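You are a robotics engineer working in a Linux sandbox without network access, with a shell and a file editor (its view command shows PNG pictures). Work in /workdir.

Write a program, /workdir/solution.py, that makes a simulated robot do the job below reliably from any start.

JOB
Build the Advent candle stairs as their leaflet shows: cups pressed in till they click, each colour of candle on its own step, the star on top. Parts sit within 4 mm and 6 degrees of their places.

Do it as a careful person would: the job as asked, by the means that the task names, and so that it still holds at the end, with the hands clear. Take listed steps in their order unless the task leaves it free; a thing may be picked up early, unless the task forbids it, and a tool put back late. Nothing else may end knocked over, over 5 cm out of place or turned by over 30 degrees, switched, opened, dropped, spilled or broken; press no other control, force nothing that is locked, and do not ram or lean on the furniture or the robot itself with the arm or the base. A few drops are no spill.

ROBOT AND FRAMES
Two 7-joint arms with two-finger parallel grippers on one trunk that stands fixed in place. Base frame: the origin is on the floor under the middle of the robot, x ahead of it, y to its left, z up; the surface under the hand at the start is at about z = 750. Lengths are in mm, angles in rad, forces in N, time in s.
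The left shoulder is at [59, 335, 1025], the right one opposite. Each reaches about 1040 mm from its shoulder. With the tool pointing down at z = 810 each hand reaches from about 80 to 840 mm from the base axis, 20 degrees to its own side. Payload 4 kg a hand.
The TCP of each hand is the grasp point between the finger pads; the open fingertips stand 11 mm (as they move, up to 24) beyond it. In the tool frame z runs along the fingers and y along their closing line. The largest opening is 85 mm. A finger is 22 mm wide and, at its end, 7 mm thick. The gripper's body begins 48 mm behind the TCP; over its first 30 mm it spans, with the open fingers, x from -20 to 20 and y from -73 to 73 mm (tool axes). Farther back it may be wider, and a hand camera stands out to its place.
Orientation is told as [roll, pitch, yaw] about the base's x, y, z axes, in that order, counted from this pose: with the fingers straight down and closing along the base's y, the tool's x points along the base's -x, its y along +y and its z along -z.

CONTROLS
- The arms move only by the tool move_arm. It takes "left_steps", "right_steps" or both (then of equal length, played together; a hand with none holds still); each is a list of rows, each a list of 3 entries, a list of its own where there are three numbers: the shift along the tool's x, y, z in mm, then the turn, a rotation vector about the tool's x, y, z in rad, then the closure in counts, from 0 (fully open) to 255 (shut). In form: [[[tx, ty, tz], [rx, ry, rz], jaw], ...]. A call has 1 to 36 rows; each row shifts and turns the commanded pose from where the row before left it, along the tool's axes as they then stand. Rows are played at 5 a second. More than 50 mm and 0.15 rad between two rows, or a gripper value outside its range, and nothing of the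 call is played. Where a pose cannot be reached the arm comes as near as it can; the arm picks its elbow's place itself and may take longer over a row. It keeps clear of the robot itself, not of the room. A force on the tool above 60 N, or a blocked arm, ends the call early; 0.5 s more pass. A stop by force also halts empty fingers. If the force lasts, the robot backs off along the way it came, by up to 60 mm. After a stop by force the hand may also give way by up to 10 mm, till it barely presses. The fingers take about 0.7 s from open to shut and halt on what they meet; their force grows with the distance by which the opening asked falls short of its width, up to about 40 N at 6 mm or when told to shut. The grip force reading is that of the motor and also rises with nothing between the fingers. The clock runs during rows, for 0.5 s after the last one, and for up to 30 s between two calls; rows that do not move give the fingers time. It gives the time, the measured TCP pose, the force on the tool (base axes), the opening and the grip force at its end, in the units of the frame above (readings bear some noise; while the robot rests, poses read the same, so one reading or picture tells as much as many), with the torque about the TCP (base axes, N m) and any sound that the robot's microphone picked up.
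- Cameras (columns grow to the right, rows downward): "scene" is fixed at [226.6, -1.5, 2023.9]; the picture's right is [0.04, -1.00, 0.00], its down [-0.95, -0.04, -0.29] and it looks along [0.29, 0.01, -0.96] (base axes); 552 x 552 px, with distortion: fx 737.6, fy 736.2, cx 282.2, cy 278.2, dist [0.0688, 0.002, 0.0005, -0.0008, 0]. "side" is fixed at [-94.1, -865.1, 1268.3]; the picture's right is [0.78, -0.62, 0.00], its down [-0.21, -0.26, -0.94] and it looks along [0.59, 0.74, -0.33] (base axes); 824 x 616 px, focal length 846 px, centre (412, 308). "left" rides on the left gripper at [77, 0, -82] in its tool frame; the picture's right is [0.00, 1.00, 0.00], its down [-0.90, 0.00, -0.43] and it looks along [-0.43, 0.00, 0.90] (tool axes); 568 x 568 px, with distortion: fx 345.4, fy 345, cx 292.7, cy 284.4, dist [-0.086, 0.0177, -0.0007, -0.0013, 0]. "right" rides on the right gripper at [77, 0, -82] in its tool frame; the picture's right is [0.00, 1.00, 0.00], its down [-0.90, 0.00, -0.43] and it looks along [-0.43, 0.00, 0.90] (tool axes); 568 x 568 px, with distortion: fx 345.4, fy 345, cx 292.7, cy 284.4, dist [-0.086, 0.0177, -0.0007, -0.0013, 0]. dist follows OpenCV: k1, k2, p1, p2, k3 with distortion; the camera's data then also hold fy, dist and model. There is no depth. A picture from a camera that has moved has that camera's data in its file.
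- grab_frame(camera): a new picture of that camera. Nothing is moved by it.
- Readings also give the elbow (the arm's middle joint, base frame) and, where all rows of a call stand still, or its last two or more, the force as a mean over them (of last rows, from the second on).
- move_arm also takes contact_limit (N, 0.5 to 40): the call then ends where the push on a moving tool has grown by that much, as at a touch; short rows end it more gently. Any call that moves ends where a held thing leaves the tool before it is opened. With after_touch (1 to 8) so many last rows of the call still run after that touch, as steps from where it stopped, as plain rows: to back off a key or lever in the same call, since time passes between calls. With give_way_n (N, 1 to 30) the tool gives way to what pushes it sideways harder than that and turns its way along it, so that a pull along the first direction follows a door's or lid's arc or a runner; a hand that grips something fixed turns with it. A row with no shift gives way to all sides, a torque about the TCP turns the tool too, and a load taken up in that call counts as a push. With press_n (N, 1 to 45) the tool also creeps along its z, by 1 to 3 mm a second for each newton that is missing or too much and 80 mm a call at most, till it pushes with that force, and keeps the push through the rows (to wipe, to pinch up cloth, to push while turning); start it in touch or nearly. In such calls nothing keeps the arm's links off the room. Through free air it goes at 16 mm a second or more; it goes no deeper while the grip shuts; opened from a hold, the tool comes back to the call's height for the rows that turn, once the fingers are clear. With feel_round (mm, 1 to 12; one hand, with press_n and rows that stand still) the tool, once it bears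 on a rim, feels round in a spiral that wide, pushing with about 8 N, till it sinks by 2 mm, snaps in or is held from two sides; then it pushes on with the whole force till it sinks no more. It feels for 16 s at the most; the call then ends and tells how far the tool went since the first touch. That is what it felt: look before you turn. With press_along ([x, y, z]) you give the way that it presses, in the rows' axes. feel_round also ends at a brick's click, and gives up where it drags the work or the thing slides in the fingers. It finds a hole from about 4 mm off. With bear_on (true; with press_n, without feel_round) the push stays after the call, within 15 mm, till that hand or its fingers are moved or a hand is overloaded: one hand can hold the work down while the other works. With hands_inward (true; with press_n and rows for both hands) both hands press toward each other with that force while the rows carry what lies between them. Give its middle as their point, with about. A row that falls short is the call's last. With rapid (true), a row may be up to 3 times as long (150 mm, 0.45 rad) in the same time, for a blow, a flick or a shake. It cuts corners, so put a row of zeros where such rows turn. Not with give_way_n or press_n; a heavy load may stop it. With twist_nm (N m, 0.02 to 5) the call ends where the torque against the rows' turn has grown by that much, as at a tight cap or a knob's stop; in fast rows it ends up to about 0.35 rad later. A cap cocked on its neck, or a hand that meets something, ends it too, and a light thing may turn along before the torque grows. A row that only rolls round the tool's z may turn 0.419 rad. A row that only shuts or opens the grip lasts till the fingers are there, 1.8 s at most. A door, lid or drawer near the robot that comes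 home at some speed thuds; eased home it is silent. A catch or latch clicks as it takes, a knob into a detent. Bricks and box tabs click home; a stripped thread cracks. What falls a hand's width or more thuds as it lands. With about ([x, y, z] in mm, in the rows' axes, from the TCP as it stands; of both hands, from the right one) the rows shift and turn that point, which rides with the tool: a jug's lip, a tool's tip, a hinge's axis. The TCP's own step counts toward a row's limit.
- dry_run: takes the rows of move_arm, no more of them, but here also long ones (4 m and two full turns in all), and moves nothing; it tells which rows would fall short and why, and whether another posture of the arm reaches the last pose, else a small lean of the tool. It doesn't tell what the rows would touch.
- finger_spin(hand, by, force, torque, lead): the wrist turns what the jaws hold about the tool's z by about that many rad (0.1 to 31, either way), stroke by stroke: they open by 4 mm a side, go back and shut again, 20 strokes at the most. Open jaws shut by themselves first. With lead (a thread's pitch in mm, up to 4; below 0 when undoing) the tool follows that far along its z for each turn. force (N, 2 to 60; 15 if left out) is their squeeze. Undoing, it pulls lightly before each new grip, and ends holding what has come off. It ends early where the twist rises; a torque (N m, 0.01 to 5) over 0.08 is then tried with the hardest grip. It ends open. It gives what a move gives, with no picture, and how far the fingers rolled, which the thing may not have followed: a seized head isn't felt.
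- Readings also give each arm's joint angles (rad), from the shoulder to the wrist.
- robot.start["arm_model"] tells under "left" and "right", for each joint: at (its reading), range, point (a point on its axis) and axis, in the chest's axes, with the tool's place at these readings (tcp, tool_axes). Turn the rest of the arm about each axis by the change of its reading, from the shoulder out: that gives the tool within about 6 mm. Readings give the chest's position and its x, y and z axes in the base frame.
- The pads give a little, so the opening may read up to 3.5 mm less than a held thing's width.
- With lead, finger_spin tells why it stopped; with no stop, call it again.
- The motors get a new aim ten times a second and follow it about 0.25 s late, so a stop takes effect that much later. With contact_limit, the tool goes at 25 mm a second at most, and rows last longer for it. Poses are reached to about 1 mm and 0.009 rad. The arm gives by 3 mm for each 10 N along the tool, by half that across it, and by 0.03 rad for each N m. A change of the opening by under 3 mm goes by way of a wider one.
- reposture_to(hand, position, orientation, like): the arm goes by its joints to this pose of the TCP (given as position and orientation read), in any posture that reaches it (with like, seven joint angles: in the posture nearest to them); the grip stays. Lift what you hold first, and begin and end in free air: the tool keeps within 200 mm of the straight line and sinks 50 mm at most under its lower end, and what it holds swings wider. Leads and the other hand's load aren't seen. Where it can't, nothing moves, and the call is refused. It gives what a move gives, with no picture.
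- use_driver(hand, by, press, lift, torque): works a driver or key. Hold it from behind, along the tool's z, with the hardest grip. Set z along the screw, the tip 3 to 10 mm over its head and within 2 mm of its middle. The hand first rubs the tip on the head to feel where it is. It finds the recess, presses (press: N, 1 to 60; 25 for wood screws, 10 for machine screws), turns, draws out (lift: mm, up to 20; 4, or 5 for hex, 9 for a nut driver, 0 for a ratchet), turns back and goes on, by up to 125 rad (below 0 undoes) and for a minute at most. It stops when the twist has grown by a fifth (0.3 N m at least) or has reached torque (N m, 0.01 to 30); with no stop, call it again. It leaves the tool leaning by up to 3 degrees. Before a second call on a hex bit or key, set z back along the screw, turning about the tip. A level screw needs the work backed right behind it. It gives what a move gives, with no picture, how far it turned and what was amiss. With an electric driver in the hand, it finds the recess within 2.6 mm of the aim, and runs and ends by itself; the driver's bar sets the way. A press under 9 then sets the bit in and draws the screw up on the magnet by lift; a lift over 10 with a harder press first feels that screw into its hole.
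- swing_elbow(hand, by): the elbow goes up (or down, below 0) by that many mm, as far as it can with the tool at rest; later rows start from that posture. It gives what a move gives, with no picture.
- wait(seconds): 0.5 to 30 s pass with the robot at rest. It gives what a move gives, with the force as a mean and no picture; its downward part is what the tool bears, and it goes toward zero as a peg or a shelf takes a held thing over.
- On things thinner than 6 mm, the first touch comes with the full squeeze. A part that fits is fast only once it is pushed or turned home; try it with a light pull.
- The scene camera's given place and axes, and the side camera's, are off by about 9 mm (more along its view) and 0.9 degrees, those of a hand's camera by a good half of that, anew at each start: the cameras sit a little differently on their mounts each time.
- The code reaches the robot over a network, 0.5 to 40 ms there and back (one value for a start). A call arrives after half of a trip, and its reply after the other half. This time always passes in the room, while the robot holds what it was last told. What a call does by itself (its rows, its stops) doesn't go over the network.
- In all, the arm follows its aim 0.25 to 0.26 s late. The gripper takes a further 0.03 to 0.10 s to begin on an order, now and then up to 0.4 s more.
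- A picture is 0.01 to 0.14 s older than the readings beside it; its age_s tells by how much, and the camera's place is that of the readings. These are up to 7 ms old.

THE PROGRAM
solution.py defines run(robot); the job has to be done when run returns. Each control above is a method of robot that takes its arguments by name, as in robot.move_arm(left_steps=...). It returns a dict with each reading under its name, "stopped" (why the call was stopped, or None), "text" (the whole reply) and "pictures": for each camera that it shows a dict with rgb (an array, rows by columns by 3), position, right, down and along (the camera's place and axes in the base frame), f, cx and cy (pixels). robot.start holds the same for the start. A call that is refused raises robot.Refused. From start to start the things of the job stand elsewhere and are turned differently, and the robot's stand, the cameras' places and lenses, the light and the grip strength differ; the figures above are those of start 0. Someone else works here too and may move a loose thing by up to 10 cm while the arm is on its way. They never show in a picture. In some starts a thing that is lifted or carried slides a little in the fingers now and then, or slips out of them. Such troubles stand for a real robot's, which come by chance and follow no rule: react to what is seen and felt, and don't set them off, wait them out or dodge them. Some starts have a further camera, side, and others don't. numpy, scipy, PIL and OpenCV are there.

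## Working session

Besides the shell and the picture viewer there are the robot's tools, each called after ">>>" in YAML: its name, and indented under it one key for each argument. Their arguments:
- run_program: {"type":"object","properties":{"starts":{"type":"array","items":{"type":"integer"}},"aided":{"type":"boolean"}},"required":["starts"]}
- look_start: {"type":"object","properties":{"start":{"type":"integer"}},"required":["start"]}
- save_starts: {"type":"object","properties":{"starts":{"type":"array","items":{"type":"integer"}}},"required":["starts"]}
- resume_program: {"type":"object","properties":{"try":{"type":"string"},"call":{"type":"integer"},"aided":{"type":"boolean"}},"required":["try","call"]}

Start 0 reads:
t: 0.0
left_position: [487.3, 241.1, 1012.7]
left_orientation: [0.0, 0.0, 0.0]
left_wrist_force: [0.6, -0.1, -0.6]
left_torque: [-0.04, -0.01, 0.01]
left_gripper_width: 85.3
left_finger_force: 0.1
left_joint angles: [-0.134, 0.379, -0.482, 1.548, 0.18, 1.26, 2.768]
left_elbow: [209.0, 353.8, 1415.3]
right_position: [415.2, -198.2, 1086.9]
right_orientation: [0.002, -0.002, 0.0]
right_wrist_force: [-0.7, 0.4, -0.8]
right_torque: [0.04, -0.01, 0.0]
right_gripper_width: 85.4
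right_finger_force: 0.1
right_joint angles: [-0.445, 0.312, -1.079, 1.527, 0.276, 1.466, 2.499]
right_elbow: [164.6, -391.9, 1428.2]
chest position: [-0.1, -0.0, 1024.7]
chest axes: [[1.0, 0.0, 0.0], [0.0, 1.0, 0.0], [0.0, 0.0, 1.0]]
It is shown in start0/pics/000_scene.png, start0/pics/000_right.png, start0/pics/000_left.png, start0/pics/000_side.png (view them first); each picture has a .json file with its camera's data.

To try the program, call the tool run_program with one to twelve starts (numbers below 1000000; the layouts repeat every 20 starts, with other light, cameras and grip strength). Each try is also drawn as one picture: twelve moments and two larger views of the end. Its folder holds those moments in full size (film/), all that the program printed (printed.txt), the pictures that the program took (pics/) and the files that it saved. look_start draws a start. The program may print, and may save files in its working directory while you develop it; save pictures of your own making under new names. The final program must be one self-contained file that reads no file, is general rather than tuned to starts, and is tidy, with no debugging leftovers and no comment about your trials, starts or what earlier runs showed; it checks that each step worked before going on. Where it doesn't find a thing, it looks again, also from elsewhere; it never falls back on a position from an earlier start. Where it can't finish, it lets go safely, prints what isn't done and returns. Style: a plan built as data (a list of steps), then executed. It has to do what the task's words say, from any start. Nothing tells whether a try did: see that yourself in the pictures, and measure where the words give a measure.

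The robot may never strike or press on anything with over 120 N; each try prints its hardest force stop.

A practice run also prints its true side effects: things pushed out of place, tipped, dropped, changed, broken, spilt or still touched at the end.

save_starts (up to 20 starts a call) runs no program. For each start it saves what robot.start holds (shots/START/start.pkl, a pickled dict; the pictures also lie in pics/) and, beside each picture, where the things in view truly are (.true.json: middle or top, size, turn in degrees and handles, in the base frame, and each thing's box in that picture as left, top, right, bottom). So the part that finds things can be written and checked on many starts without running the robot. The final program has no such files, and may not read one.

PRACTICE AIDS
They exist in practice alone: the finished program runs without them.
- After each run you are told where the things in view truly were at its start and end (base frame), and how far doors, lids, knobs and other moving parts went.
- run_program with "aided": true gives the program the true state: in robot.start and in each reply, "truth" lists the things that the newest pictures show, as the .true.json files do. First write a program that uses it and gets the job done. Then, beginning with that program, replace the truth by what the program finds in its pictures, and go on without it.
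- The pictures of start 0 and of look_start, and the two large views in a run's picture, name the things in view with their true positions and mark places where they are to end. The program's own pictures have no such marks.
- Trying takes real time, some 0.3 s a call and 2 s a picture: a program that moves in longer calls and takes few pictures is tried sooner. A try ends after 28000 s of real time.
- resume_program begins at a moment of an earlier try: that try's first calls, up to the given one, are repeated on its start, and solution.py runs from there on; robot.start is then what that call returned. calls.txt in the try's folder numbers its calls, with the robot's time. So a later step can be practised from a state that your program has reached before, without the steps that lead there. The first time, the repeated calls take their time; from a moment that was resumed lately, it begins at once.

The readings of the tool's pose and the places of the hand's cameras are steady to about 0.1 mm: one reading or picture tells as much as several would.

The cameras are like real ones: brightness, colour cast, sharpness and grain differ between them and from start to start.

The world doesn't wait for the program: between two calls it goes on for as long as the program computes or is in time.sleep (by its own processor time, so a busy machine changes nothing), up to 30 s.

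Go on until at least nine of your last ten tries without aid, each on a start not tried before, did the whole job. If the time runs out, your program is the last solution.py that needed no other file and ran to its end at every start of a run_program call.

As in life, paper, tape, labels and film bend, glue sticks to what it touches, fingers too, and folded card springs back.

```bash
cd /workdir; ls -laR . | head -50; cat start0/pics/*.json; nproc; free -g
```

```text
.:
total 16
drwxr-xr-x  4 agent agent 4096 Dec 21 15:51 .
drwxr-xr-x 22 root  root  4096 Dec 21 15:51 ..
drwxr-xr-x  2 agent agent 4096 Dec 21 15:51 pics
drwxr-xr-x  3 agent agent 4096 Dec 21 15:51 start0

./pics:
total 8
drwxr-xr-x 2 agent agent 4096 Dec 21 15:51 .
drwxr-xr-x 4 agent agent 4096 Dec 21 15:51 ..

./start0:
total 12
drwxr-xr-x 3 agent agent 4096 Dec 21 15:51 .
drwxr-xr-x 4 agent agent 4096 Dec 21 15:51 ..
drwxr-xr-x 2 agent agent 4096 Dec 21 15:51 pics

./start0/pics:
total 1808
drwxr-xr-x 2 agent agent   4096 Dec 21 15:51 .
drwxr-xr-x 3 agent agent   4096 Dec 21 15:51 ..
-rw-r--r-- 1 agent agent    270 Jan  1  1970 000_left.json
-rw-r--r-- 1 agent agent 366181 Jan  1  1970 000_left.png
-rw-r--r-- 1 agent agent    274 Jan  1  1970 000_right.json
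-rw-r--r-- 1 agent agent 386336 Jan  1  1970 000_right.png
-rw-r--r-- 1 agent agent    271 Jan  1  1970 000_scene.json
-rw-r--r-- 1 agent agent 382993 Jan  1  1970 000_scene.png
-rw-r--r-- 1 agent agent    197 Jan  1  1970 000_side.json
-rw-r--r-- 1 agent agent 680628 Jan  1  1970 000_side.png
{"position": [410.7, 240.8, 1093.6], "right": [-0.001, 1.0, 0.0006], "down": [0.9026, 0.0006, 0.4305], "along": [0.4305, 0.001, -0.9026], "f": 345.4, "cx": 292.7, "cy": 284.4, "fy": 345.0, "dist": [-0.086, 0.0177, -0.0007, -0.0013, 0], "model": "radial", "age_s": 0.038}{"position": [338.0, -198.3, 1168.2], "right": [-0.0002, 1.0, 0.0017], "down": [0.9022, -0.0006, 0.4314], "along": [0.4314, 0.0016, -0.9022], "f": 345.4, "cx": 292.7, "cy": 284.4, "fy": 345.0, "dist": [-0.086, 0.0177, -0.0007, -0.0013, 0], "model": "radial", "age_s": 0.032}{"position": [226.6, -1.5, 2023.9], "right": [0.0383, -0.9993, 0.0], "down": [-0.9548, -0.0366, -0.295], "along": [0.2948, 0.0113, -0.9555], "f": 737.6, "cx": 282.2, "cy": 278.2, "fy": 736.2, "dist": [0.0688, 0.002, 0.0005, -0.0008, 0], "model": "radial", "age_s": 0.069}{"position": [-94.1, -865.1, 1268.3], "right": [0.7815, -0.6239, 0.0], "down": [-0.2071, -0.2594, -0.9433], "along": [0.5886, 0.7372, -0.3319], "f": 846.2, "cx": 412.0, "cy": 308.0, "age_s": 0.071}2
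               total        used        free      shared  buff/cache   available
Mem:               3           0           3           0           0           3
Swap:              0           0           0
```

View /workdir/start0/pics/000_scene.png

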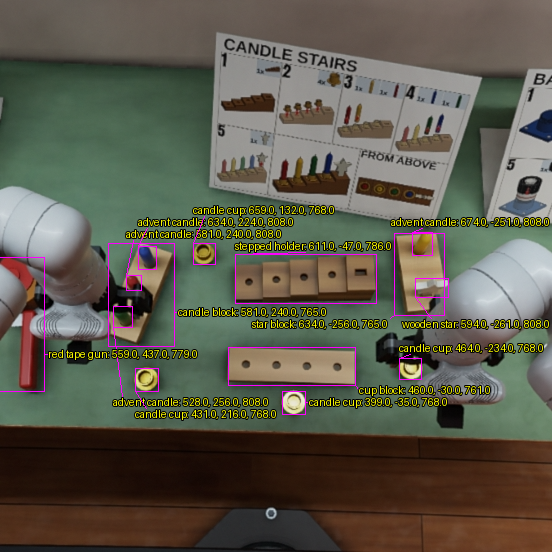

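View /workdir/start0/pics/000_right.png

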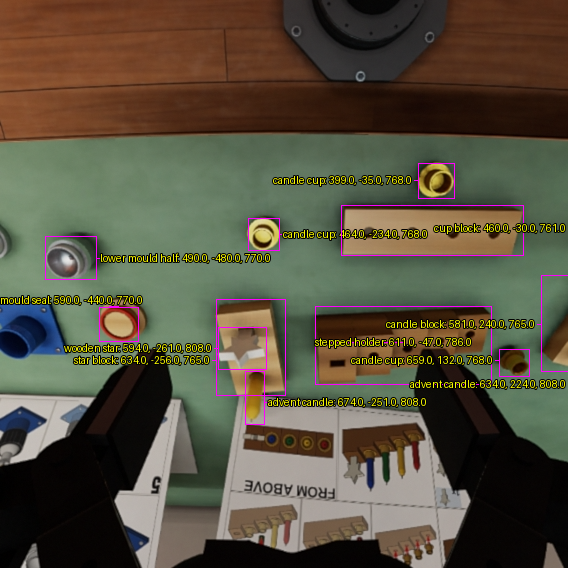

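View /workdir/start0/pics/000_left.png

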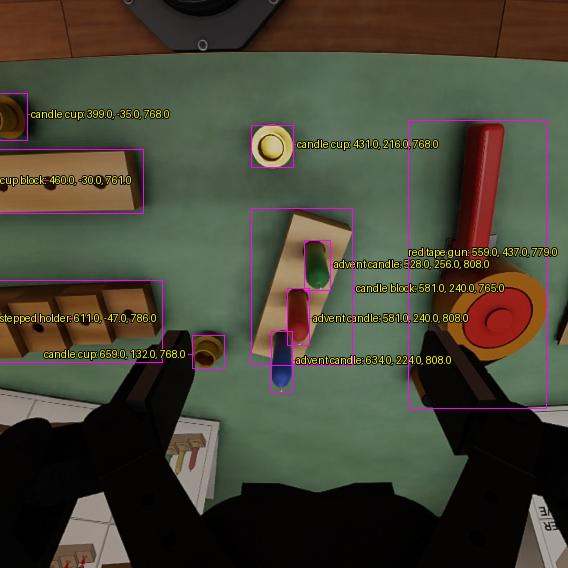

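View /workdir/start0/pics/000_side.png

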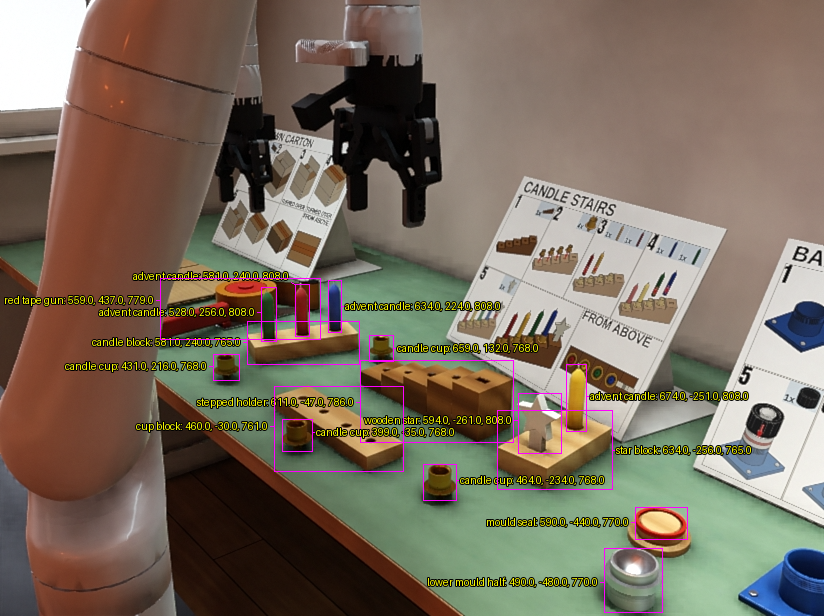

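>>> save_starts:
  starts: [0,1,2,3,4,5,6,7,8,9,10,11,12,13,14,15,16,17,18,19]

```text
shots/0: start.pkl, pics/000_scene.true.json, pics/000_right.true.json, pics/000_left.true.json, pics/000_side.true.json
shots/1: start.pkl, pics/000_scene.true.json, pics/000_right.true.json, pics/000_left.true.json, pics/000_side.true.json
shots/2: start.pkl, pics/000_scene.true.json, pics/000_right.true.json, pics/000_left.true.json, pics/000_side.true.json
shots/3: start.pkl, pics/000_scene.true.json, pics/000_right.true.json, pics/000_left.true.json, pics/000_side.true.json
shots/4: start.pkl, pics/000_scene.true.json, pics/000_right.true.json, pics/000_left.true.json, pics/000_side.true.json
shots/5: start.pkl, pics/000_scene.true.json, pics/000_right.true.json, pics/000_left.true.json, pics/000_side.true.json
shots/6: start.pkl, pics/000_scene.true.json, pics/000_right.true.json, pics/000_left.true.json, pics/000_side.true.json
shots/7: start.pkl, pics/000_scene.true.json, pics/000_right.true.json, pics/000_left.true.json, pics/000_side.true.json
shots/8: start.pkl, pics/000_scene.true.json, pics/000_right.true.json, pics/000_left.true.json, pics/000_side.true.json
shots/9: start.pkl, pics/000_scene.true.json, pics/000_right.true.json, pics/000_left.true.json, pics/000_side.true.json
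shots/10: start.pkl, pics/000_scene.true.json, pics/000_right.true.json, pics/000_left.true.json, pics/000_side.true.json
shots/11: start.pkl, pics/000_scene.true.json, pics/000_right.true.json, pics/000_left.true.json, pics/000_side.true.json
shots/12: start.pkl, pics/000_scene.true.json, pics/000_right.true.json, pics/000_left.true.json, pics/000_side.true.json
shots/13: start.pkl, pics/000_scene.true.json, pics/000_right.true.json, pics/000_left.true.json, pics/000_side.true.json
shots/14: start.pkl, pics/000_scene.true.json, pics/000_right.true.json, pics/000_left.true.json, pics/000_side.true.json
shots/15: start.pkl, pics/000_scene.true.json, pics/000_right.true.json, pics/000_left.true.json, pics/000_side.true.json
shots/16: start.pkl, pics/000_scene.true.json, pics/000_right.true.json, pics/000_left.true.json, pics/000_side.true.json
shots/17: start.pkl, pics/000_scene.true.json, pics/000_right.true.json, pics/000_left.true.json, pics/000_side.true.json
shots/18: start.pkl, pics/000_scene.true.json, pics/000_right.true.json, pics/000_left.true.json, pics/000_side.true.json
shots/19: start.pkl, pics/000_scene.true.json, pics/000_right.true.json, pics/000_left.true.json, pics/000_side.true.json
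```

```bash
cd /workdir; ls shots/0 shots/0/pics; cat shots/0/pics/000_scene.true.json; echo; python3 -c "
import pickle
s=pickle.load(open('shots/0/start.pkl','rb'))
for k,v in s.items():
    if k=='pictures':
        for c,p in v.items(): print(c,{a:(b.shape if hasattr(b,'shape') and a=='rgb' else b) for a,b in p.items()})
    else: print(k,v)
"; python3 --version; pip list 2>/dev/null
```

```text
shots/0:
pics
start.pkl

shots/0/pics:
000_left.json
000_left.png
000_left.true.json
000_right.json
000_right.png
000_right.true.json
000_scene.json
000_scene.png
000_scene.true.json
000_side.json
000_side.png
000_side.true.json
{"time_s": 0.0, "things": [{"name": "stepped holder", "centre": [611.0, -47.0, 786.0], "size": [240.0, 64.0, 72.0], "yaw": -87.0, "tilt": 0, "foot_top_z": [750.0, 822.0], "box": [235, 254, 376, 303]}, {"name": "advent candle", "centre": [581.0, 240.0, 808.0], "size": [20.0, 20.0, 100.0], "yaw": 73.0, "tilt": 0, "foot_top_z": [758.0, 858.0], "box": [126, 275, 141, 290]}, {"name": "advent candle", "centre": [674.0, -251.0, 808.0], "size": [20.0, 20.0, 100.0], "yaw": 97.0, "tilt": 0, "foot_top_z": [758.0, 858.0], "box": [412, 232, 432, 255]}, {"name": "advent candle", "centre": [528.0, 256.0, 808.0], "size": [20.0, 20.0, 100.0], "yaw": 73.0, "tilt": 0, "foot_top_z": [758.0, 858.0], "box": [113, 306, 132, 327]}, {"name": "advent candle", "centre": [634.0, 224.0, 808.0], "size": [20.0, 20.0, 100.0], "yaw": 73.0, "tilt": 0, "foot_top_z": [758.0, 858.0], "box": [138, 246, 156, 269]}, {"name": "wooden star", "centre": [594.0, -261.0, 808.0], "size": [57.0, 12.0, 88.0], "yaw": -83.0, "tilt": 0, "foot_top_z": [764.0, 852.0], "box": [415, 278, 448, 297]}, {"name": "candle cup", "centre": [659.0, 132.0, 768.0], "size": [38.0, 38.0, 36.0], "yaw": -110.0, "tilt":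 0, "foot_top_z": [750.0, 786.0], "box": [193, 243, 215, 264]}, {"name": "candle cup", "centre": [431.0, 216.0, 768.0], "size": [38.0, 38.0, 36.0], "yaw": -176.0, "tilt": 0, "foot_top_z": [750.0, 786.0], "box": [135, 368, 158, 391]}, {"name": "candle cup", "centre": [399.0, -35.0, 768.0], "size": [38.0, 38.0, 36.0], "yaw": -101.0, "tilt": 0, "foot_top_z": [750.0, 786.0], "box": [282, 391, 305, 414]}, {"name": "candle cup", "centre": [464.0, -234.0, 768.0], "size": [38.0, 38.0, 36.0], "yaw": -142.0, "tilt": 0, "foot_top_z": [750.0, 786.0], "box": [399, 358, 421, 379]}, {"name": "candle block", "centre": [581.0, 240.0, 765.0], "size": [60.0, 170.0, 30.0], "yaw": -107.0, "tilt": 0, "foot_top_z": [750.0, 780.0], "box": [108, 243, 174, 346]}, {"name": "red tape gun", "centre": [559.0, 437.0, 779.0], "size": [307.0, 125.0, 58.0], "yaw": 5.0, "tilt": 0, "foot_top_z": [750.0, 808.0], "handles": [[467.0, 412.0, 779.0]], "box": [-1, 257, 44, 391]}, {"name": "cup block", "centre": [460.0, -30.0, 761.0], "size": [216.0, 56.0, 22.0], "yaw": -90.0, "tilt": 0, "foot_top_z": [750.0, 772.0], "box": [228, 347, 355, 385]}, {"name": "star block", "centre": [634.0, -256.0, 765.0], "size": [72.0, 140.0, 30.0], "yaw": -83.0, "tilt": 0, "foot_top_z": [750.0, 780.0], "box": [394, 233, 444, 315]}, {"name": "lower mould half", "centre": [490.0, -480.0, 770.0], "size": [52.0, 52.0, 41.0], "yaw": 90.0, "tilt": 0, "foot_top_z": [750.0, 791.0]}, {"name": "mould seal", "centre": [590.0, -440.0, 770.0], "size": [52.0, 52.0, 5.0], "yaw": 90.0, "tilt": 0, "foot_top_z": [768.0, 773.0]}]}
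stopped None
text t: 0.0
left_position: [487.3, 241.1, 1012.7]
left_orientation: [0.0, 0.0, 0.0]
left_wrist_force: [0.6, -0.1, -0.6]
left_torque: [-0.04, -0.01, 0.01]
left_gripper_width: 85.3
left_finger_force: 0.1
left_joint angles: [-0.134, 0.379, -0.482, 1.548, 0.18, 1.26, 2.768]
left_elbow: [209.0, 353.8, 1415.3]
right_position: [415.2, -198.2, 1086.9]
right_orientation: [0.002, -0.002, 0.0]
right_wrist_force: [-0.7, 0.4, -0.8]
right_torque: [0.04, -0.01, 0.0]
right_gripper_width: 85.4
right_finger_force: 0.1
right_joint angles: [-0.445, 0.312, -1.079, 1.527, 0.276, 1.466, 2.499]
right_elbow: [164.6, -391.9, 1428.2]
chest position: [-0.1, -0.0, 1024.7]
chest axes: [[1.0, 0.0, 0.0], [0.0, 1.0, 0.0], [0.0, 0.0, 1.0]]
t 0.0
left_position [487.3, 241.1, 1012.7]
left_orientation [0.0, 0.0, 0.0]
left_wrist_force [0.6, -0.1, -0.6]
left_torque [-0.04, -0.01, 0.01]
left_gripper_width 85.3
left_finger_force 0.1
left_joint angles [-0.134, 0.379, -0.482, 1.548, 0.18, 1.26, 2.768]
left_elbow [209.0, 353.8, 1415.3]
right_position [415.2, -198.2, 1086.9]
right_orientation [0.002, -0.002, 0.0]
right_wrist_force [-0.7, 0.4, -0.8]
right_torque [0.04, -0.01, 0.0]
right_gripper_width 85.4
right_finger_force 0.1
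right_joint angles [-0.445, 0.312, -1.079, 1.527, 0.276, 1.466, 2.499]
right_elbow [164.6, -391.9, 1428.2]
chest position [-0.1, -0.0, 1024.7]
chest axes [[1.0, 0.0, 0.0], [0.0, 1.0, 0.0], [0.0, 0.0, 1.0]]
scene {'position': array([ 2.2660e+02, -1.5000e+00,  2.0239e+03]), 'right': array([ 0.0383, -0.9993,  0.    ]), 'down': array([-0.9548, -0.0366, -0.295 ]), 'along': array([ 0.2948,  0.0113, -0.9555]), 'f': 737.6, 'cx': 282.2, 'cy': 278.2, 'fy': 736.2, 'dist': array([ 0.0688,  0.002 ,  0.0005, -0.0008,  0.    ]), 'model': 'radial', 'age_s': 0.069, 'rgb': (552, 552, 3)}
right {'position': array([ 338. , -198.3, 1168.2]), 'right': array([-2.0e-04,  1.0e+00,  1.7e-03]), 'down': array([ 9.022e-01, -6.000e-04,  4.314e-01]), 'along': array([ 0.4314,  0.0016, -0.9022]), 'f': 345.4, 'cx': 292.7, 'cy': 284.4, 'fy': 345.0, 'dist': array([-0.086 ,  0.0177, -0.0007, -0.0013,  0.    ]), 'model': 'radial', 'age_s': 0.032, 'rgb': (568, 568, 3)}
left {'position': array([ 410.7,  240.8, 1093.6]), 'right': array([-1.e-03,  1.e+00,  6.e-04]), 'down': array([9.026e-01, 6.000e-04, 4.305e-01]), 'along': array([ 0.4305,  0.001 , -0.9026]), 'f': 345.4, 'cx': 292.7, 'cy': 284.4, 'fy': 345.0, 'dist': array([-0.086 ,  0.0177, -0.0007, -0.0013,  0.    ]), 'model': 'radial', 'age_s': 0.038, 'rgb': (568, 568, 3)}
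side {'position': array([ -94.1, -865.1, 1268.3]), 'right': array([ 0.7815, -0.6239,  0.    ]), 'down': array([-0.2071, -0.2594, -0.9433]), 'along': array([ 0.5886,  0.7372, -0.3319]), 'f': 846.2, 'cx': 412.0, 'cy': 308.0, 'age_s': 0.071, 'rgb': (616, 824, 3)}
arm_model {'left': {'at': [-0.13404, 0.37804, -0.48084, 1.54741, 0.18029, 1.26013, 2.76827], 'range': [[-3.05433, 3.05433], [-2.19911, 2.19911], [-3.05433, 3.05433], [0.03491, 2.53073], [-3.05433, 3.05433], [-2.04204, 2.04204], [-3.05433, 3.05433]], 'point': [[60.0, 330.0, -128.4], [59.3, 335.3, 0.0], [135.4, 352.0, 195.5], [210.4, 356.4, 392.1], [393.3, 278.1, 329.6], [487.1, 241.2, 297.2], [487.1, 241.0, 129.7]], 'axis': [[0.0, 0.0, -1.0], [-0.1336, 0.991, 0.0], [0.3658, 0.0493, 0.9294], [0.3076, 0.9361, -0.1708], [0.8867, -0.3471, -0.3054], [0.3645, 0.9312, 0.0], [0.0003, -0.0001, -1.0]], 'slides': [False, False, False, False, False, False, False], 'tcp': [487.1, 241.0, -12.3], 'tool_axes': [[-1.0, -0.0002, -0.0003], [-0.0002, 1.0, -0.0001], [0.0003, -0.0001, -1.0]]}, 'right': {'at': [-0.44419, 0.31172, -1.07774, 1.52646, 0.27489, 1.46625, 2.49949], 'range': [[-3.05433, 3.05433], [-2.19911, 2.19911], [-3.05433, 3.05433], [0.03491, 2.53073], [-3.05433, 3.05433], [-2.04204, 2.04204], [-3.05433, 3.05433]], 'point': [[60.0, -330.0, -128.4], [57.7, -334.9, 0.0], [113.2, -368.3, 200.2], [167.9, -391.0, 402.2], [330.5, -261.9, 382.5], [414.8, -198.7, 371.6], [414.9, -198.4, 204.1]], 'axis': [[0.0, 0.0, 1.0], [0.4298, 0.9029, 0.0], [-0.2769, 0.1318, -0.9518], [-0.5537, 0.7877, 0.2701], [-0.7968, -0.5954, 0.1028], [-0.5986, 0.8011, 0.0001], [-0.0012, -0.001, 1.0]], 'slides': [False, False, False, False, False, False, False], 'tcp': [415.1, -198.2, 62.1], 'tool_axes': [[-1.0, 0.0005, -0.0012], [0.0005, 1.0, 0.001], [0.0012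, 0.001, -1.0]]}}
Python 3.13.15
```

```bash
cd /workdir; mkdir -p my; cat > my/sheet.py <<'E'
import pickle,cv2,numpy as np,json
for g in range(5):
    ims=[]
    for s in range(g*4,g*4+4):
        st=pickle.load(open(f'shots/{s}/start.pkl','rb'))
        im=st['pictures']['scene']['rgb'].copy()
        im=cv2.resize(im,(828,828),interpolation=cv2.INTER_CUBIC)
        cv2.putText(im,str(s),(10,30),0,1,(255,255,0),2)
        ims.append(im)
    cv2.imwrite(f'my/scenes{g}.png',np.vstack([np.hstack(ims[:2]),np.hstack(ims[2:])])[...,::-1])
for s in range(20):
    st=pickle.load(open(f'shots/{s}/start.pkl','rb'))
    print('---',s,list(st['pictures']),st['left_position'],st['right_position'],st['left_orientation'],st['right_orientation'],st['chest position'], st['pictures']['scene']['position'],st['pictures']['scene']['rgb'].shape, st['pictures']['scene']['f'],st['pictures']['left']['rgb'].shape, st['pictures']['left']['f'])
    T=json.load(open(f'shots/{s}/pics/000_scene.true.json'))['things']
    for t in T:
        if t['name'] in('stepped holder','wooden star','candle block','cup block','star block'): print('  ',t['name'],t['centre'],t['size'],t['yaw'],t['tilt'],t['foot_top_z'])
    print('   candles',[t['centre'] for t in T if t['name']=='advent candle'])
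    print('   cups',[t['centre'] for t in T if t['name']=='candle cup'])
    print('   other',[(t['name'],t['centre'][:2]) for t in T if t['name'] not in('stepped holder','wooden star','candle block','cup block','star block','advent candle','candle cup')])
E
python3 my/sheet.py
```

```text
--- 0 ['scene', 'right', 'left', 'side'] [487.3, 241.1, 1012.7] [415.2, -198.2, 1086.9] [0.0, 0.0, 0.0] [0.002, -0.002, 0.0] [-0.1, -0.0, 1024.7] [ 2.2660e+02 -1.5000e+00  2.0239e+03] (552, 552, 3) 737.6 (568, 568, 3) 345.4
   stepped holder [611.0, -47.0, 786.0] [240.0, 64.0, 72.0] -87.0 0 [750.0, 822.0]
   wooden star [594.0, -261.0, 808.0] [57.0, 12.0, 88.0] -83.0 0 [764.0, 852.0]
   candle block [581.0, 240.0, 765.0] [60.0, 170.0, 30.0] -107.0 0 [750.0, 780.0]
   cup block [460.0, -30.0, 761.0] [216.0, 56.0, 22.0] -90.0 0 [750.0, 772.0]
   star block [634.0, -256.0, 765.0] [72.0, 140.0, 30.0] -83.0 0 [750.0, 780.0]
   candles [[581.0, 240.0, 808.0], [674.0, -251.0, 808.0], [528.0, 256.0, 808.0], [634.0, 224.0, 808.0]]
   cups [[659.0, 132.0, 768.0], [431.0, 216.0, 768.0], [399.0, -35.0, 768.0], [464.0, -234.0, 768.0]]
   other [('red tape gun', [559.0, 437.0]), ('lower mould half', [490.0, -480.0]), ('mould seal', [590.0, -440.0])]
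--- 1 ['scene', 'right', 'left', 'side'] [460.2, 289.3, 1078.8] [432.4, -156.0, 1089.7] [0.0, 0.0, 0.0] [0.0, 0.0, 0.0] [-0.0, 0.1, 1024.8] [ 302.2  -23.9 1758.7] (552, 552, 3) 459.6 (568, 568, 3) 345.4
   stepped holder [618.0, 80.0, 786.0] [240.0, 64.0, 72.0] 96.0 0 [750.0, 822.0]
   wooden star [542.0, -136.0, 808.0] [57.0, 12.0, 88.0] -71.0 0 [764.0, 852.0]
   candle block [493.0, 331.0, 765.0] [60.0, 170.0, 30.0] -103.0 0 [750.0, 780.0]
   star block [580.0, -123.0, 765.0] [72.0, 140.0, 30.0] -71.0 0 [750.0, 780.0]
   cup block [410.0, 70.0, 761.0] [216.0, 56.0, 22.0] -90.0 0 [750.0, 772.0]
   candles [[493.0, 331.0, 808.0], [618.0, -110.0, 808.0], [439.0, 344.0, 808.0], [546.0, 318.0, 808.0]]
   cups [[372.0, -185.0, 768.0], [344.0, 22.0, 768.0], [512.0, 126.0, 768.0], [538.0, -241.0, 768.0]]
   other [('mould seal', [540.0, -340.0]), ('lower mould half', [440.0, -380.0]), ('seal rest', [540.0, -340.0])]
--- 2 ['scene', 'right', 'left', 'side'] [373.6, 44.9, 1028.6] [461.1, -288.1, 1076.0] [-0.002, 0.0, 0.0] [0.0, -0.002, 0.0] [0.1, 0.0, 1024.7] [ 423.6 -213.4 1714.6] (552, 552, 3) 538.8 (568, 568, 3) 345.4
   stepped holder [531.0, -183.0, 786.0] [240.0, 64.0, 72.0] -90.0 0 [750.0, 822.0]
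   wooden star [324.0, -291.0, 808.0] [57.0, 12.0, 88.0] -66.0 0 [764.0, 852.0]
   candle block [381.0, 122.0, 765.0] [60.0, 170.0, 30.0] -96.0 0 [750.0, 780.0]
   cup block [310.0, -80.0, 761.0] [216.0, 56.0, 22.0] -90.0 0 [750.0, 772.0]
   star block [361.0, -275.0, 765.0] [72.0, 140.0, 30.0] -66.0 0 [750.0, 780.0]
   candles [[381.0, 122.0, 808.0], [397.0, -259.0, 808.0], [326.0, 128.0, 808.0], [436.0, 117.0, 808.0]]
   cups [[452.0, -95.0, 768.0], [465.0, -3.0, 768.0], [244.0, -2.0, 768.0], [417.0, -166.0, 768.0]]
   other [('mould seal', [440.0, -490.0]), ('candle stairs leaflet', [695.0, -5.0]), ('seal rest', [440.0, -490.0])]
--- 3 ['scene', 'right', 'left', 'side'] [478.0, 258.0, 1011.9] [443.8, -120.9, 1068.6] [0.0, 0.0, 0.0] [0.0, 0.0, 0.0] [0.1, 0.0, 1024.8] [ 139.8  146.9 1729.9] (552, 552, 3) 513.2 (568, 568, 3) 345.4
   stepped holder [483.0, 88.0, 786.0] [240.0, 64.0, 72.0] -84.0 0 [750.0, 822.0]
   wooden star [404.0, -135.0, 808.0] [57.0, 12.0, 88.0] -84.0 0 [764.0, 852.0]
   candle block [367.0, 274.0, 765.0] [60.0, 170.0, 30.0] -82.0 0 [750.0, 780.0]
   star block [444.0, -131.0, 765.0] [72.0, 140.0, 30.0] -84.0 0 [750.0, 780.0]
   cup block [360.0, 70.0, 761.0] [216.0, 56.0, 22.0] -90.0 0 [750.0, 772.0]
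   candles [[367.0, 274.0, 808.0], [484.0, -127.0, 808.0], [312.0, 266.0, 808.0], [421.0, 282.0, 808.0]]
   cups [[290.0, 135.0, 768.0], [466.0, -261.0, 768.0], [584.0, -66.0, 768.0], [569.0, 73.0, 768.0]]
   other [('red tape gun', [458.0, 537.0]), ('mould seal', [490.0, -340.0]), ('seal rest', [490.0, -340.0])]
--- 4 ['scene', 'right', 'left', 'side'] [430.9, 160.5, 1092.6] [491.7, -231.4, 1019.0] [0.0, 0.0, 0.002] [0.0, -0.002, 0.0] [0.0, -0.0, 1024.8] [ 133.8  -26.6 1708.1] (552, 552, 3) 515.9 (568, 568, 3) 345.4
   stepped holder [524.0, -3.0, 786.0] [240.0, 64.0, 72.0] -118.0 0 [750.0, 822.0]
   wooden star [520.0, -315.0, 808.0] [57.0, 12.0, 88.0] -57.0 0 [764.0, 852.0]
   star block [554.0, -293.0, 765.0] [72.0, 140.0, 30.0] -57.0 0 [750.0, 780.0]
   candle block [350.0, 186.0, 765.0] [60.0, 170.0, 30.0] -90.0 0 [750.0, 780.0]
   cup block [360.0, -30.0, 761.0] [216.0, 56.0, 22.0] -90.0 0 [750.0, 772.0]
   candles [[350.0, 186.0, 808.0], [587.0, -271.0, 808.0], [295.0, 186.0, 808.0], [405.0, 186.0, 808.0]]
   cups [[460.0, 299.0, 768.0], [304.0, -299.0, 768.0], [294.0, -69.0, 768.0], [341.0, -221.0, 768.0]]
   other [('mould seal', [490.0, -440.0]), ('seal rest', [490.0, -440.0]), ('lower mould half', [390.0, -480.0])]
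--- 5 ['scene', 'right', 'left', 'side'] [471.1, 271.7, 1058.9] [424.0, -177.8, 1062.9] [0.0, -0.002, 0.002] [0.002, -0.002, 0.0] [-0.1, -0.0, 1024.7] [ 141.2  269.  1669.7] (552, 552, 3) 594.7 (568, 568, 3) 345.4
   stepped holder [472.0, 111.0, 786.0] [240.0, 64.0, 72.0] -103.0 0 [750.0, 822.0]
   wooden star [418.0, -192.0, 808.0] [57.0, 12.0, 88.0] -63.0 0 [764.0, 852.0]
   star block [454.0, -174.0, 765.0] [72.0, 140.0, 30.0] -63.0 0 [750.0, 780.0]
   candle block [437.0, 322.0, 765.0] [60.0, 170.0, 30.0] -66.0 0 [750.0, 780.0]
   candles [[437.0, 322.0, 808.0], [489.0, -156.0, 808.0], [387.0, 299.0, 808.0], [487.0, 344.0, 808.0]]
   cups [[361.0, -21.0, 768.0], [293.0, -121.0, 768.0], [451.0, -62.0, 768.0], [378.0, 188.0, 768.0]]
   other [('mould seal', [440.0, -340.0]), ('seal rest', [440.0, -340.0]), ('candle stairs leaflet', [673.0, 96.0]), ('lower mould half', [340.0, -380.0])]
--- 6 ['scene', 'right', 'left', 'side'] [431.5, 158.9, 1071.3] [471.3, -270.7, 1053.9] [0.0, 0.0, 0.0] [0.0, 0.0, 0.0] [-0.0, 0.2, 1024.9] [  30.6   55.  1716.1] (552, 552, 3) 631.6 (568, 568, 3) 345.4
   stepped holder [477.0, -14.0, 786.0] [240.0, 64.0, 72.0] -93.0 0 [750.0, 822.0]
   wooden star [382.0, -270.0, 808.0] [57.0, 12.0, 88.0] -109.0 0 [764.0, 852.0]
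   star block [420.0, -283.0, 765.0] [72.0, 140.0, 30.0] -109.0 0 [750.0, 780.0]
   candle block [380.0, 221.0, 765.0] [60.0, 170.0, 30.0] -108.0 0 [750.0, 780.0]
   cup block [310.0, -30.0, 761.0] [216.0, 56.0, 22.0] -90.0 0 [750.0, 772.0]
   candles [[380.0, 221.0, 808.0], [458.0, -296.0, 808.0], [328.0, 238.0, 808.0], [433.0, 204.0, 808.0]]
   cups [[267.0, -186.0, 768.0], [388.0, 124.0, 768.0], [396.0, -12.0, 768.0], [496.0, -190.0, 768.0]]
   other [('mould seal', [440.0, -440.0]), ('seal rest', [440.0, -440.0]), ('lower mould half', [340.0, -480.0])]
--- 7 ['scene', 'right', 'left', 'side'] [436.5, 143.9, 1110.4] [494.1, -227.1, 1017.8] [0.0, 0.0, 0.0] [0.0, -0.002, 0.0] [0.0, -0.0, 1024.9] [ 174.8  -58.6 1821.9] (552, 552, 3) 643.5 (568, 568, 3) 345.4
   stepped holder [501.0, -58.0, 786.0] [240.0, 64.0, 72.0] -79.0 0 [750.0, 822.0]
   wooden star [414.0, -282.0, 808.0] [57.0, 12.0, 88.0] -85.0 0 [764.0, 852.0]
   star block [454.0, -278.0, 765.0] [72.0, 140.0, 30.0] -85.0 0 [750.0, 780.0]
   candle block [395.0, 159.0, 765.0] [60.0, 170.0, 30.0] -68.0 0 [750.0, 780.0]
   cup block [310.0, -30.0, 761.0] [216.0, 56.0, 22.0] -90.0 0 [750.0, 772.0]
   candles [[395.0, 159.0, 808.0], [494.0, -275.0, 808.0], [344.0, 138.0, 808.0], [446.0, 180.0, 808.0]]
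   cups [[321.0, 298.0, 768.0], [556.0, 228.0, 768.0], [279.0, -206.0, 768.0], [330.0, -311.0, 768.0]]
   other [('mould seal', [440.0, -440.0]), ('seal rest', [440.0, -440.0]), ('candle stairs leaflet', [725.0, -45.0])]
--- 8 ['scene', 'right', 'left', 'side'] [456.4, 295.1, 1092.9] [455.5, -65.2, 1075.8] [0.0, 0.0, 0.0] [0.0, 0.0, 0.0] [0.1, -0.1, 1024.8] [ 587.4  113.8 1772.3] (552, 552, 3) 511.5 (568, 568, 3) 345.4
   stepped holder [603.0, 45.0, 786.0] [240.0, 64.0, 72.0] -71.0 0 [750.0, 822.0]
   wooden star [514.0, -175.0, 808.0] [57.0, 12.0, 88.0] -81.0 0 [764.0, 852.0]
   star block [553.0, -169.0, 765.0] [72.0, 140.0, 30.0] -81.0 0 [750.0, 780.0]
   cup block [410.0, 70.0, 761.0] [216.0, 56.0, 22.0] -90.0 0 [750.0, 772.0]
   candle block [614.0, 310.0, 765.0] [60.0, 170.0, 30.0] -111.0 0 [750.0, 780.0]
   candles [[614.0, 310.0, 808.0], [593.0, -162.0, 808.0], [563.0, 330.0, 808.0], [665.0, 290.0, 808.0]]
   cups [[438.0, 315.0, 768.0], [490.0, 82.0, 768.0], [447.0, 216.0, 768.0], [386.0, 247.0, 768.0]]
   other [('red tape gun', [509.0, 537.0]), ('mould seal', [540.0, -340.0]), ('seal rest', [540.0, -340.0])]
--- 9 ['scene', 'right', 'left', 'side'] [516.4, 168.9, 1028.6] [550.4, -385.5, 1026.2] [0.0, 0.0, 0.0] [0.0, 0.0, 0.0] [-0.1, -0.0, 1025.1] [ 100.9   -2.6 1699.1] (552, 552, 3) 578.2 (568, 568, 3) 345.4
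   stepped holder [470.0, -30.0, 786.0] [240.0, 64.0, 72.0] -90.0 0 [750.0, 822.0]
   wooden star [334.0, -268.0, 808.0] [57.0, 12.0, 88.0] -95.0 0 [764.0, 852.0]
   candle block [473.0, 149.0, 765.0] [60.0, 170.0, 30.0] -96.0 0 [750.0, 780.0]
   star block [374.0, -272.0, 765.0] [72.0, 140.0, 30.0] -95.0 0 [750.0, 780.0]
   candles [[473.0, 149.0, 808.0], [414.0, -275.0, 808.0], [418.0, 155.0, 808.0], [528.0, 143.0, 808.0]]
   cups [[330.0, -182.0, 768.0], [541.0, -42.0, 768.0], [382.0, 39.0, 768.0], [272.0, 143.0, 768.0]]
   other [('mould seal', [440.0, -440.0]), ('seal rest', [440.0, -440.0]), ('ball mould leaflet', [689.0, -590.0]), ('candle stairs leaflet', [690.0, -50.0])]
--- 10 ['scene', 'right', 'left', 'side'] [472.3, 489.7, 1012.2] [375.2, 24.9, 1110.6] [0.0, 0.0, 0.0] [0.0, 0.0, 0.0] [-0.0, 0.1, 1024.8] [ 118.6  112.7 2082.1] (552, 552, 3) 737.6 (568, 568, 3) 345.4
   stepped holder [539.0, 126.0, 786.0] [240.0, 64.0, 72.0] 96.0 0 [750.0, 822.0]
   wooden star [421.0, -94.0, 808.0] [57.0, 12.0, 88.0] -84.0 0 [764.0, 852.0]
   candle block [579.0, 319.0, 765.0] [60.0, 170.0, 30.0] -101.0 0 [750.0, 780.0]
   cup block [410.0, 120.0, 761.0] [216.0, 56.0, 22.0] -90.0 0 [750.0, 772.0]
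   star block [461.0, -90.0, 765.0] [72.0, 140.0, 30.0] -84.0 0 [750.0, 780.0]
   candles [[579.0, 319.0, 808.0], [501.0, -85.0, 808.0], [525.0, 329.0, 808.0], [633.0, 309.0, 808.0]]
   cups [[398.0, 301.0, 768.0], [672.0, 19.0, 768.0], [576.0, 461.0, 768.0], [343.0, 174.0, 768.0]]
   other [('red tape gun', [509.0, 587.0]), ('brown carton right wall', [490.0, 790.0]), ('brown carton right bottom flap', [410.0, 790.0])]
--- 11 ['scene', 'right', 'left', 'side'] [420.0, 186.9, 1113.7] [432.3, -156.6, 1094.8] [-0.001, -0.002, 0.002] [0.0, 0.0, 0.0] [0.0, -0.2, 1025.0] [ 598.2  -76.  2120.8] (552, 552, 3) 737.6 (568, 568, 3) 345.4
   stepped holder [542.0, -15.0, 786.0] [240.0, 64.0, 72.0] 105.0 0 [750.0, 822.0]
   wooden star [390.0, -268.0, 808.0] [57.0, 12.0, 88.0] -75.0 0 [764.0, 852.0]
   star block [429.0, -257.0, 765.0] [72.0, 140.0, 30.0] -75.0 0 [750.0, 780.0]
   candle block [435.0, 221.0, 765.0] [60.0, 170.0, 30.0] -103.0 0 [750.0, 780.0]
   cup block [360.0, -30.0, 761.0] [216.0, 56.0, 22.0] -90.0 0 [750.0, 772.0]
   candles [[435.0, 221.0, 808.0], [467.0, -247.0, 808.0], [382.0, 233.0, 808.0], [489.0, 208.0, 808.0]]
   cups [[362.0, 105.0, 766.0], [300.0, 11.0, 768.0], [433.0, -17.0, 768.0], [564.0, -222.0, 768.0]]
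   other [('red tape gun', [458.0, 437.0]), ('candle stairs leaflet', [781.0, -119.0]), ('mould seal', [490.0, -440.0])]
--- 12 ['scene', 'right', 'left', 'side'] [431.6, 158.9, 1102.0] [474.1, -266.2, 1077.9] [0.0, 0.0, 0.0] [0.0, 0.0, 0.0] [0.0, -0.1, 1024.8] [ 160.2 -114.2 1740.2] (552, 552, 3) 585.6 (568, 568, 3) 345.4
   stepped holder [545.0, 8.0, 786.0] [240.0, 64.0, 72.0] 96.0 0 [750.0, 822.0]
   wooden star [478.0, -194.0, 808.0] [57.0, 12.0, 88.0] -111.0 0 [764.0, 852.0]
   star block [515.0, -208.0, 765.0] [72.0, 140.0, 30.0] -111.0 0 [750.0, 780.0]
   candle block [492.0, 255.0, 765.0] [60.0, 170.0, 30.0] -66.0 0 [750.0, 780.0]
   cup block [384.0, 45.0, 761.0] [216.0, 56.0, 22.0] -82.0 0 [750.0, 772.0]
   candles [[492.0, 255.0, 808.0], [553.0, -222.0, 808.0], [442.0, 232.0, 808.0], [542.0, 277.0, 808.0]]
   cups [[361.0, -187.0, 768.0], [336.0, 260.0, 768.0], [445.0, -53.0, 766.0], [289.0, 5.0, 768.0]]
   other [('mould seal', [490.0, -390.0]), ('seal rest', [490.0, -390.0]), ('lower mould half', [390.0, -430.0])]
--- 13 ['scene', 'right', 'left', 'side'] [440.2, 132.7, 1072.7] [466.0, -279.7, 1100.9] [0.0, 0.0, 0.0] [0.0, -0.002, 0.0] [0.2, 0.1, 1024.9] [ 288.9 -112.4 1699.2] (552, 552, 3) 567.4 (568, 568, 3) 345.4
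   stepped holder [527.0, -17.0, 786.0] [240.0, 64.0, 72.0] -107.0 0 [750.0, 822.0]
   wooden star [469.0, -212.0, 808.0] [57.0, 12.0, 88.0] -90.0 0 [764.0, 852.0]
   candle block [506.0, 223.0, 765.0] [60.0, 170.0, 30.0] -85.0 0 [750.0, 780.0]
   star block [509.0, -213.0, 765.0] [72.0, 140.0, 30.0] -90.0 0 [750.0, 780.0]
   cup block [388.0, -48.0, 761.0] [216.0, 56.0, 22.0] -101.0 0 [750.0, 772.0]
   candles [[506.0, 223.0, 808.0], [549.0, -213.0, 808.0], [451.0, 219.0, 808.0], [561.0, 227.0, 808.0]]
   cups [[651.0, -78.0, 768.0], [491.0, -327.0, 768.0], [342.0, -49.0, 766.0], [655.0, -268.0, 768.0]]
   other [('mould seal', [540.0, -440.0]), ('seal rest', [540.0, -440.0]), ('lower mould half', [440.0, -480.0])]
--- 14 ['scene', 'right', 'left', 'side'] [416.3, 194.8, 1088.5] [427.2, -170.0, 1114.6] [0.0, 0.0, 0.0] [0.0, 0.0, 0.0] [-0.0, 0.1, 1024.8] [  98.    63.3 1691.7] (552, 552, 3) 630.1 (568, 568, 3) 345.4
   stepped holder [544.0, 38.0, 786.0] [240.0, 64.0, 72.0] 113.0 0 [750.0, 822.0]
   wooden star [439.0, -216.0, 808.0] [57.0, 12.0, 88.0] -86.0 0 [764.0, 852.0]
   candle block [464.0, 246.0, 765.0] [60.0, 170.0, 30.0] -109.0 0 [750.0, 780.0]
   star block [479.0, -214.0, 765.0] [72.0, 140.0, 30.0] -86.0 0 [750.0, 780.0]
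   cup block [410.0, 20.0, 761.0] [216.0, 56.0, 22.0] -90.0 0 [750.0, 772.0]
   candles [[464.0, 246.0, 808.0], [519.0, -211.0, 808.0], [412.0, 264.0, 808.0], [516.0, 228.0, 808.0]]
   cups [[356.0, -129.0, 768.0], [419.0, -120.0, 768.0], [545.0, -122.0, 768.0], [478.0, -136.0, 768.0]]
   other [('mould seal', [540.0, -390.0]), ('seal rest', [540.0, -390.0]), ('lower mould half', [440.0, -430.0])]
--- 15 ['scene', 'right', 'left', 'side'] [373.8, 41.5, 1020.9] [475.7, -263.2, 1085.2] [0.001, 0.0, 0.0] [0.0, -0.002, 0.0] [0.0, -0.1, 1024.7] [ -24.4 -129.4 1989.1] (552, 552, 3) 737.6 (568, 568, 3) 345.4
   stepped holder [493.0, -87.0, 786.0] [240.0, 64.0, 72.0] -76.0 0 [750.0, 822.0]
   wooden star [441.0, -355.0, 808.0] [57.0, 12.0, 88.0] -69.0 0 [764.0, 852.0]
   candle block [383.0, 169.0, 765.0] [60.0, 170.0, 30.0] -76.0 0 [750.0, 780.0]
   cup block [310.0, -80.0, 761.0] [216.0, 56.0, 22.0] -90.0 0 [750.0, 772.0]
   star block [479.0, -341.0, 765.0] [72.0, 140.0, 30.0] -69.0 0 [750.0, 780.0]
   candles [[383.0, 169.0, 808.0], [516.0, -326.0, 808.0], [329.0, 156.0, 808.0], [436.0, 182.0, 808.0]]
   cups [[384.0, -238.0, 768.0], [390.0, 6.0, 768.0], [290.0, 77.0, 768.0], [321.0, -325.0, 768.0]]
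   other [('mould seal', [440.0, -490.0]), ('candle stairs leaflet', [726.0, -82.0]), ('seal rest', [440.0, -490.0])]
--- 16 ['scene', 'right', 'left', 'side'] [454.1, 72.7, 1040.0] [405.3, -217.4, 1100.4] [0.0, 0.0, 0.0] [0.0, -0.002, 0.0] [0.2, 0.1, 1024.8] [  68.3   37.9 1733.6] (552, 552, 3) 616.0 (568, 568, 3) 345.4
   stepped holder [550.0, -38.0, 786.0] [240.0, 64.0, 72.0] 102.0 0 [750.0, 822.0]
   wooden star [382.0, -276.0, 808.0] [57.0, 12.0, 88.0] -92.0 0 [764.0, 852.0]
   cup block [360.0, -30.0, 761.0] [216.0, 56.0, 22.0] -90.0 0 [750.0, 772.0]
   candle block [491.0, 244.0, 765.0] [60.0, 170.0, 30.0] -121.0 0 [750.0, 780.0]
   star block [422.0, -277.0, 765.0] [72.0, 140.0, 30.0] -92.0 0 [750.0, 780.0]
   candles [[491.0, 244.0, 808.0], [462.0, -278.0, 808.0], [444.0, 272.0, 808.0], [539.0, 216.0, 808.0]]
   cups [[295.0, -63.0, 768.0], [438.0, -118.0, 768.0], [557.0, -277.0, 768.0], [435.0, 87.0, 768.0]]
   other [('candle stairs leaflet', [748.0, 4.0]), ('mould seal', [490.0, -440.0]), ('seal rest', [490.0, -440.0])]
--- 17 ['scene', 'right', 'left', 'side'] [438.7, 320.9, 1058.8] [442.5, -125.0, 1051.3] [0.0, -0.002, 0.0] [0.0, 0.0, 0.0] [-0.2, 0.1, 1024.8] [ 134.8  126.9 1723.6] (552, 552, 3) 519.3 (568, 568, 3) 345.4
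   stepped holder [494.0, 31.0, 786.0] [240.0, 64.0, 72.0] 108.0 0 [750.0, 822.0]
   wooden star [474.0, -225.0, 808.0] [57.0, 12.0, 88.0] -68.0 0 [764.0, 852.0]
   star block [511.0, -210.0, 765.0] [72.0, 140.0, 30.0] -68.0 0 [750.0, 780.0]
   candle block [471.0, 212.0, 765.0] [60.0, 170.0, 30.0] -82.0 0 [750.0, 780.0]
   cup block [310.0, 20.0, 761.0] [216.0, 56.0, 22.0] -90.0 0 [750.0, 772.0]
   candles [[471.0, 212.0, 808.0], [548.0, -195.0, 808.0], [417.0, 205.0, 808.0], [526.0, 220.0, 808.0]]
   cups [[294.0, 233.0, 768.0], [384.0, 299.0, 768.0], [380.0, 87.0, 768.0], [391.0, -171.0, 768.0]]
   other [('red tape gun', [409.0, 487.0]), ('candle stairs leaflet', [712.0, 14.0]), ('mould seal', [440.0, -390.0])]
--- 18 ['scene', 'right', 'left', 'side'] [525.3, 139.4, 1013.1] [479.4, -255.8, 1039.4] [0.0, 0.0, 0.0] [0.0, 0.0, 0.0] [0.0, 0.0, 1024.7] [  62.3   13.7 1727. ] (552, 552, 3) 664.7 (568, 568, 3) 345.4
   stepped holder [548.0, 5.0, 786.0] [240.0, 64.0, 72.0] -78.0 0 [750.0, 822.0]
   wooden star [522.0, -224.0, 808.0] [57.0, 12.0, 88.0] -109.0 0 [764.0, 852.0]
   star block [560.0, -237.0, 765.0] [72.0, 140.0, 30.0] -109.0 0 [750.0, 780.0]
   candle block [364.0, 226.0, 765.0] [60.0, 170.0, 30.0] -98.0 0 [750.0, 780.0]
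   cup block [364.0, 48.0, 761.0] [216.0, 56.0, 22.0] -91.0 0 [750.0, 772.0]
   candles [[364.0, 226.0, 808.0], [597.0, -250.0, 808.0], [309.0, 234.0, 808.0], [418.0, 218.0, 808.0]]
   cups [[359.0, -84.0, 766.0], [609.0, 177.0, 768.0], [300.0, 22.0, 768.0], [447.0, 8.0, 768.0]]
   other [('candle stairs leaflet', [754.0, 112.0]), ('mould seal', [490.0, -390.0]), ('seal rest', [490.0, -390.0])]
--- 19 ['scene', 'right', 'left', 'side'] [435.4, 148.2, 1108.7] [436.2, -145.1, 1078.8] [0.0, 0.0, 0.0] [0.0, 0.0, 0.0] [-0.0, -0.0, 1024.9] [ 544.1  -70.1 1748.9] (552, 552, 3) 522.0 (568, 568, 3) 345.4
   stepped holder [564.0, 15.0, 786.0] [240.0, 64.0, 72.0] -99.0 0 [750.0, 822.0]
   wooden star [563.0, -196.0, 808.0] [57.0, 12.0, 88.0] -97.0 0 [764.0, 852.0]
   cup block [410.0, -30.0, 761.0] [216.0, 56.0, 22.0] -90.0 0 [750.0, 772.0]
   candle block [456.0, 219.0, 765.0] [60.0, 170.0, 30.0] -66.0 0 [750.0, 780.0]
   star block [602.0, -201.0, 765.0] [72.0, 140.0, 30.0] -97.0 0 [750.0, 780.0]
   candles [[456.0, 219.0, 808.0], [642.0, -206.0, 808.0], [406.0, 197.0, 808.0], [507.0, 241.0, 808.0]]
   cups [[478.0, -94.0, 768.0], [465.0, -302.0, 768.0], [469.0, 121.0, 768.0], [485.0, -244.0, 768.0]]
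   other [('mould seal', [540.0, -440.0]), ('seal rest', [540.0, -440.0])]
```

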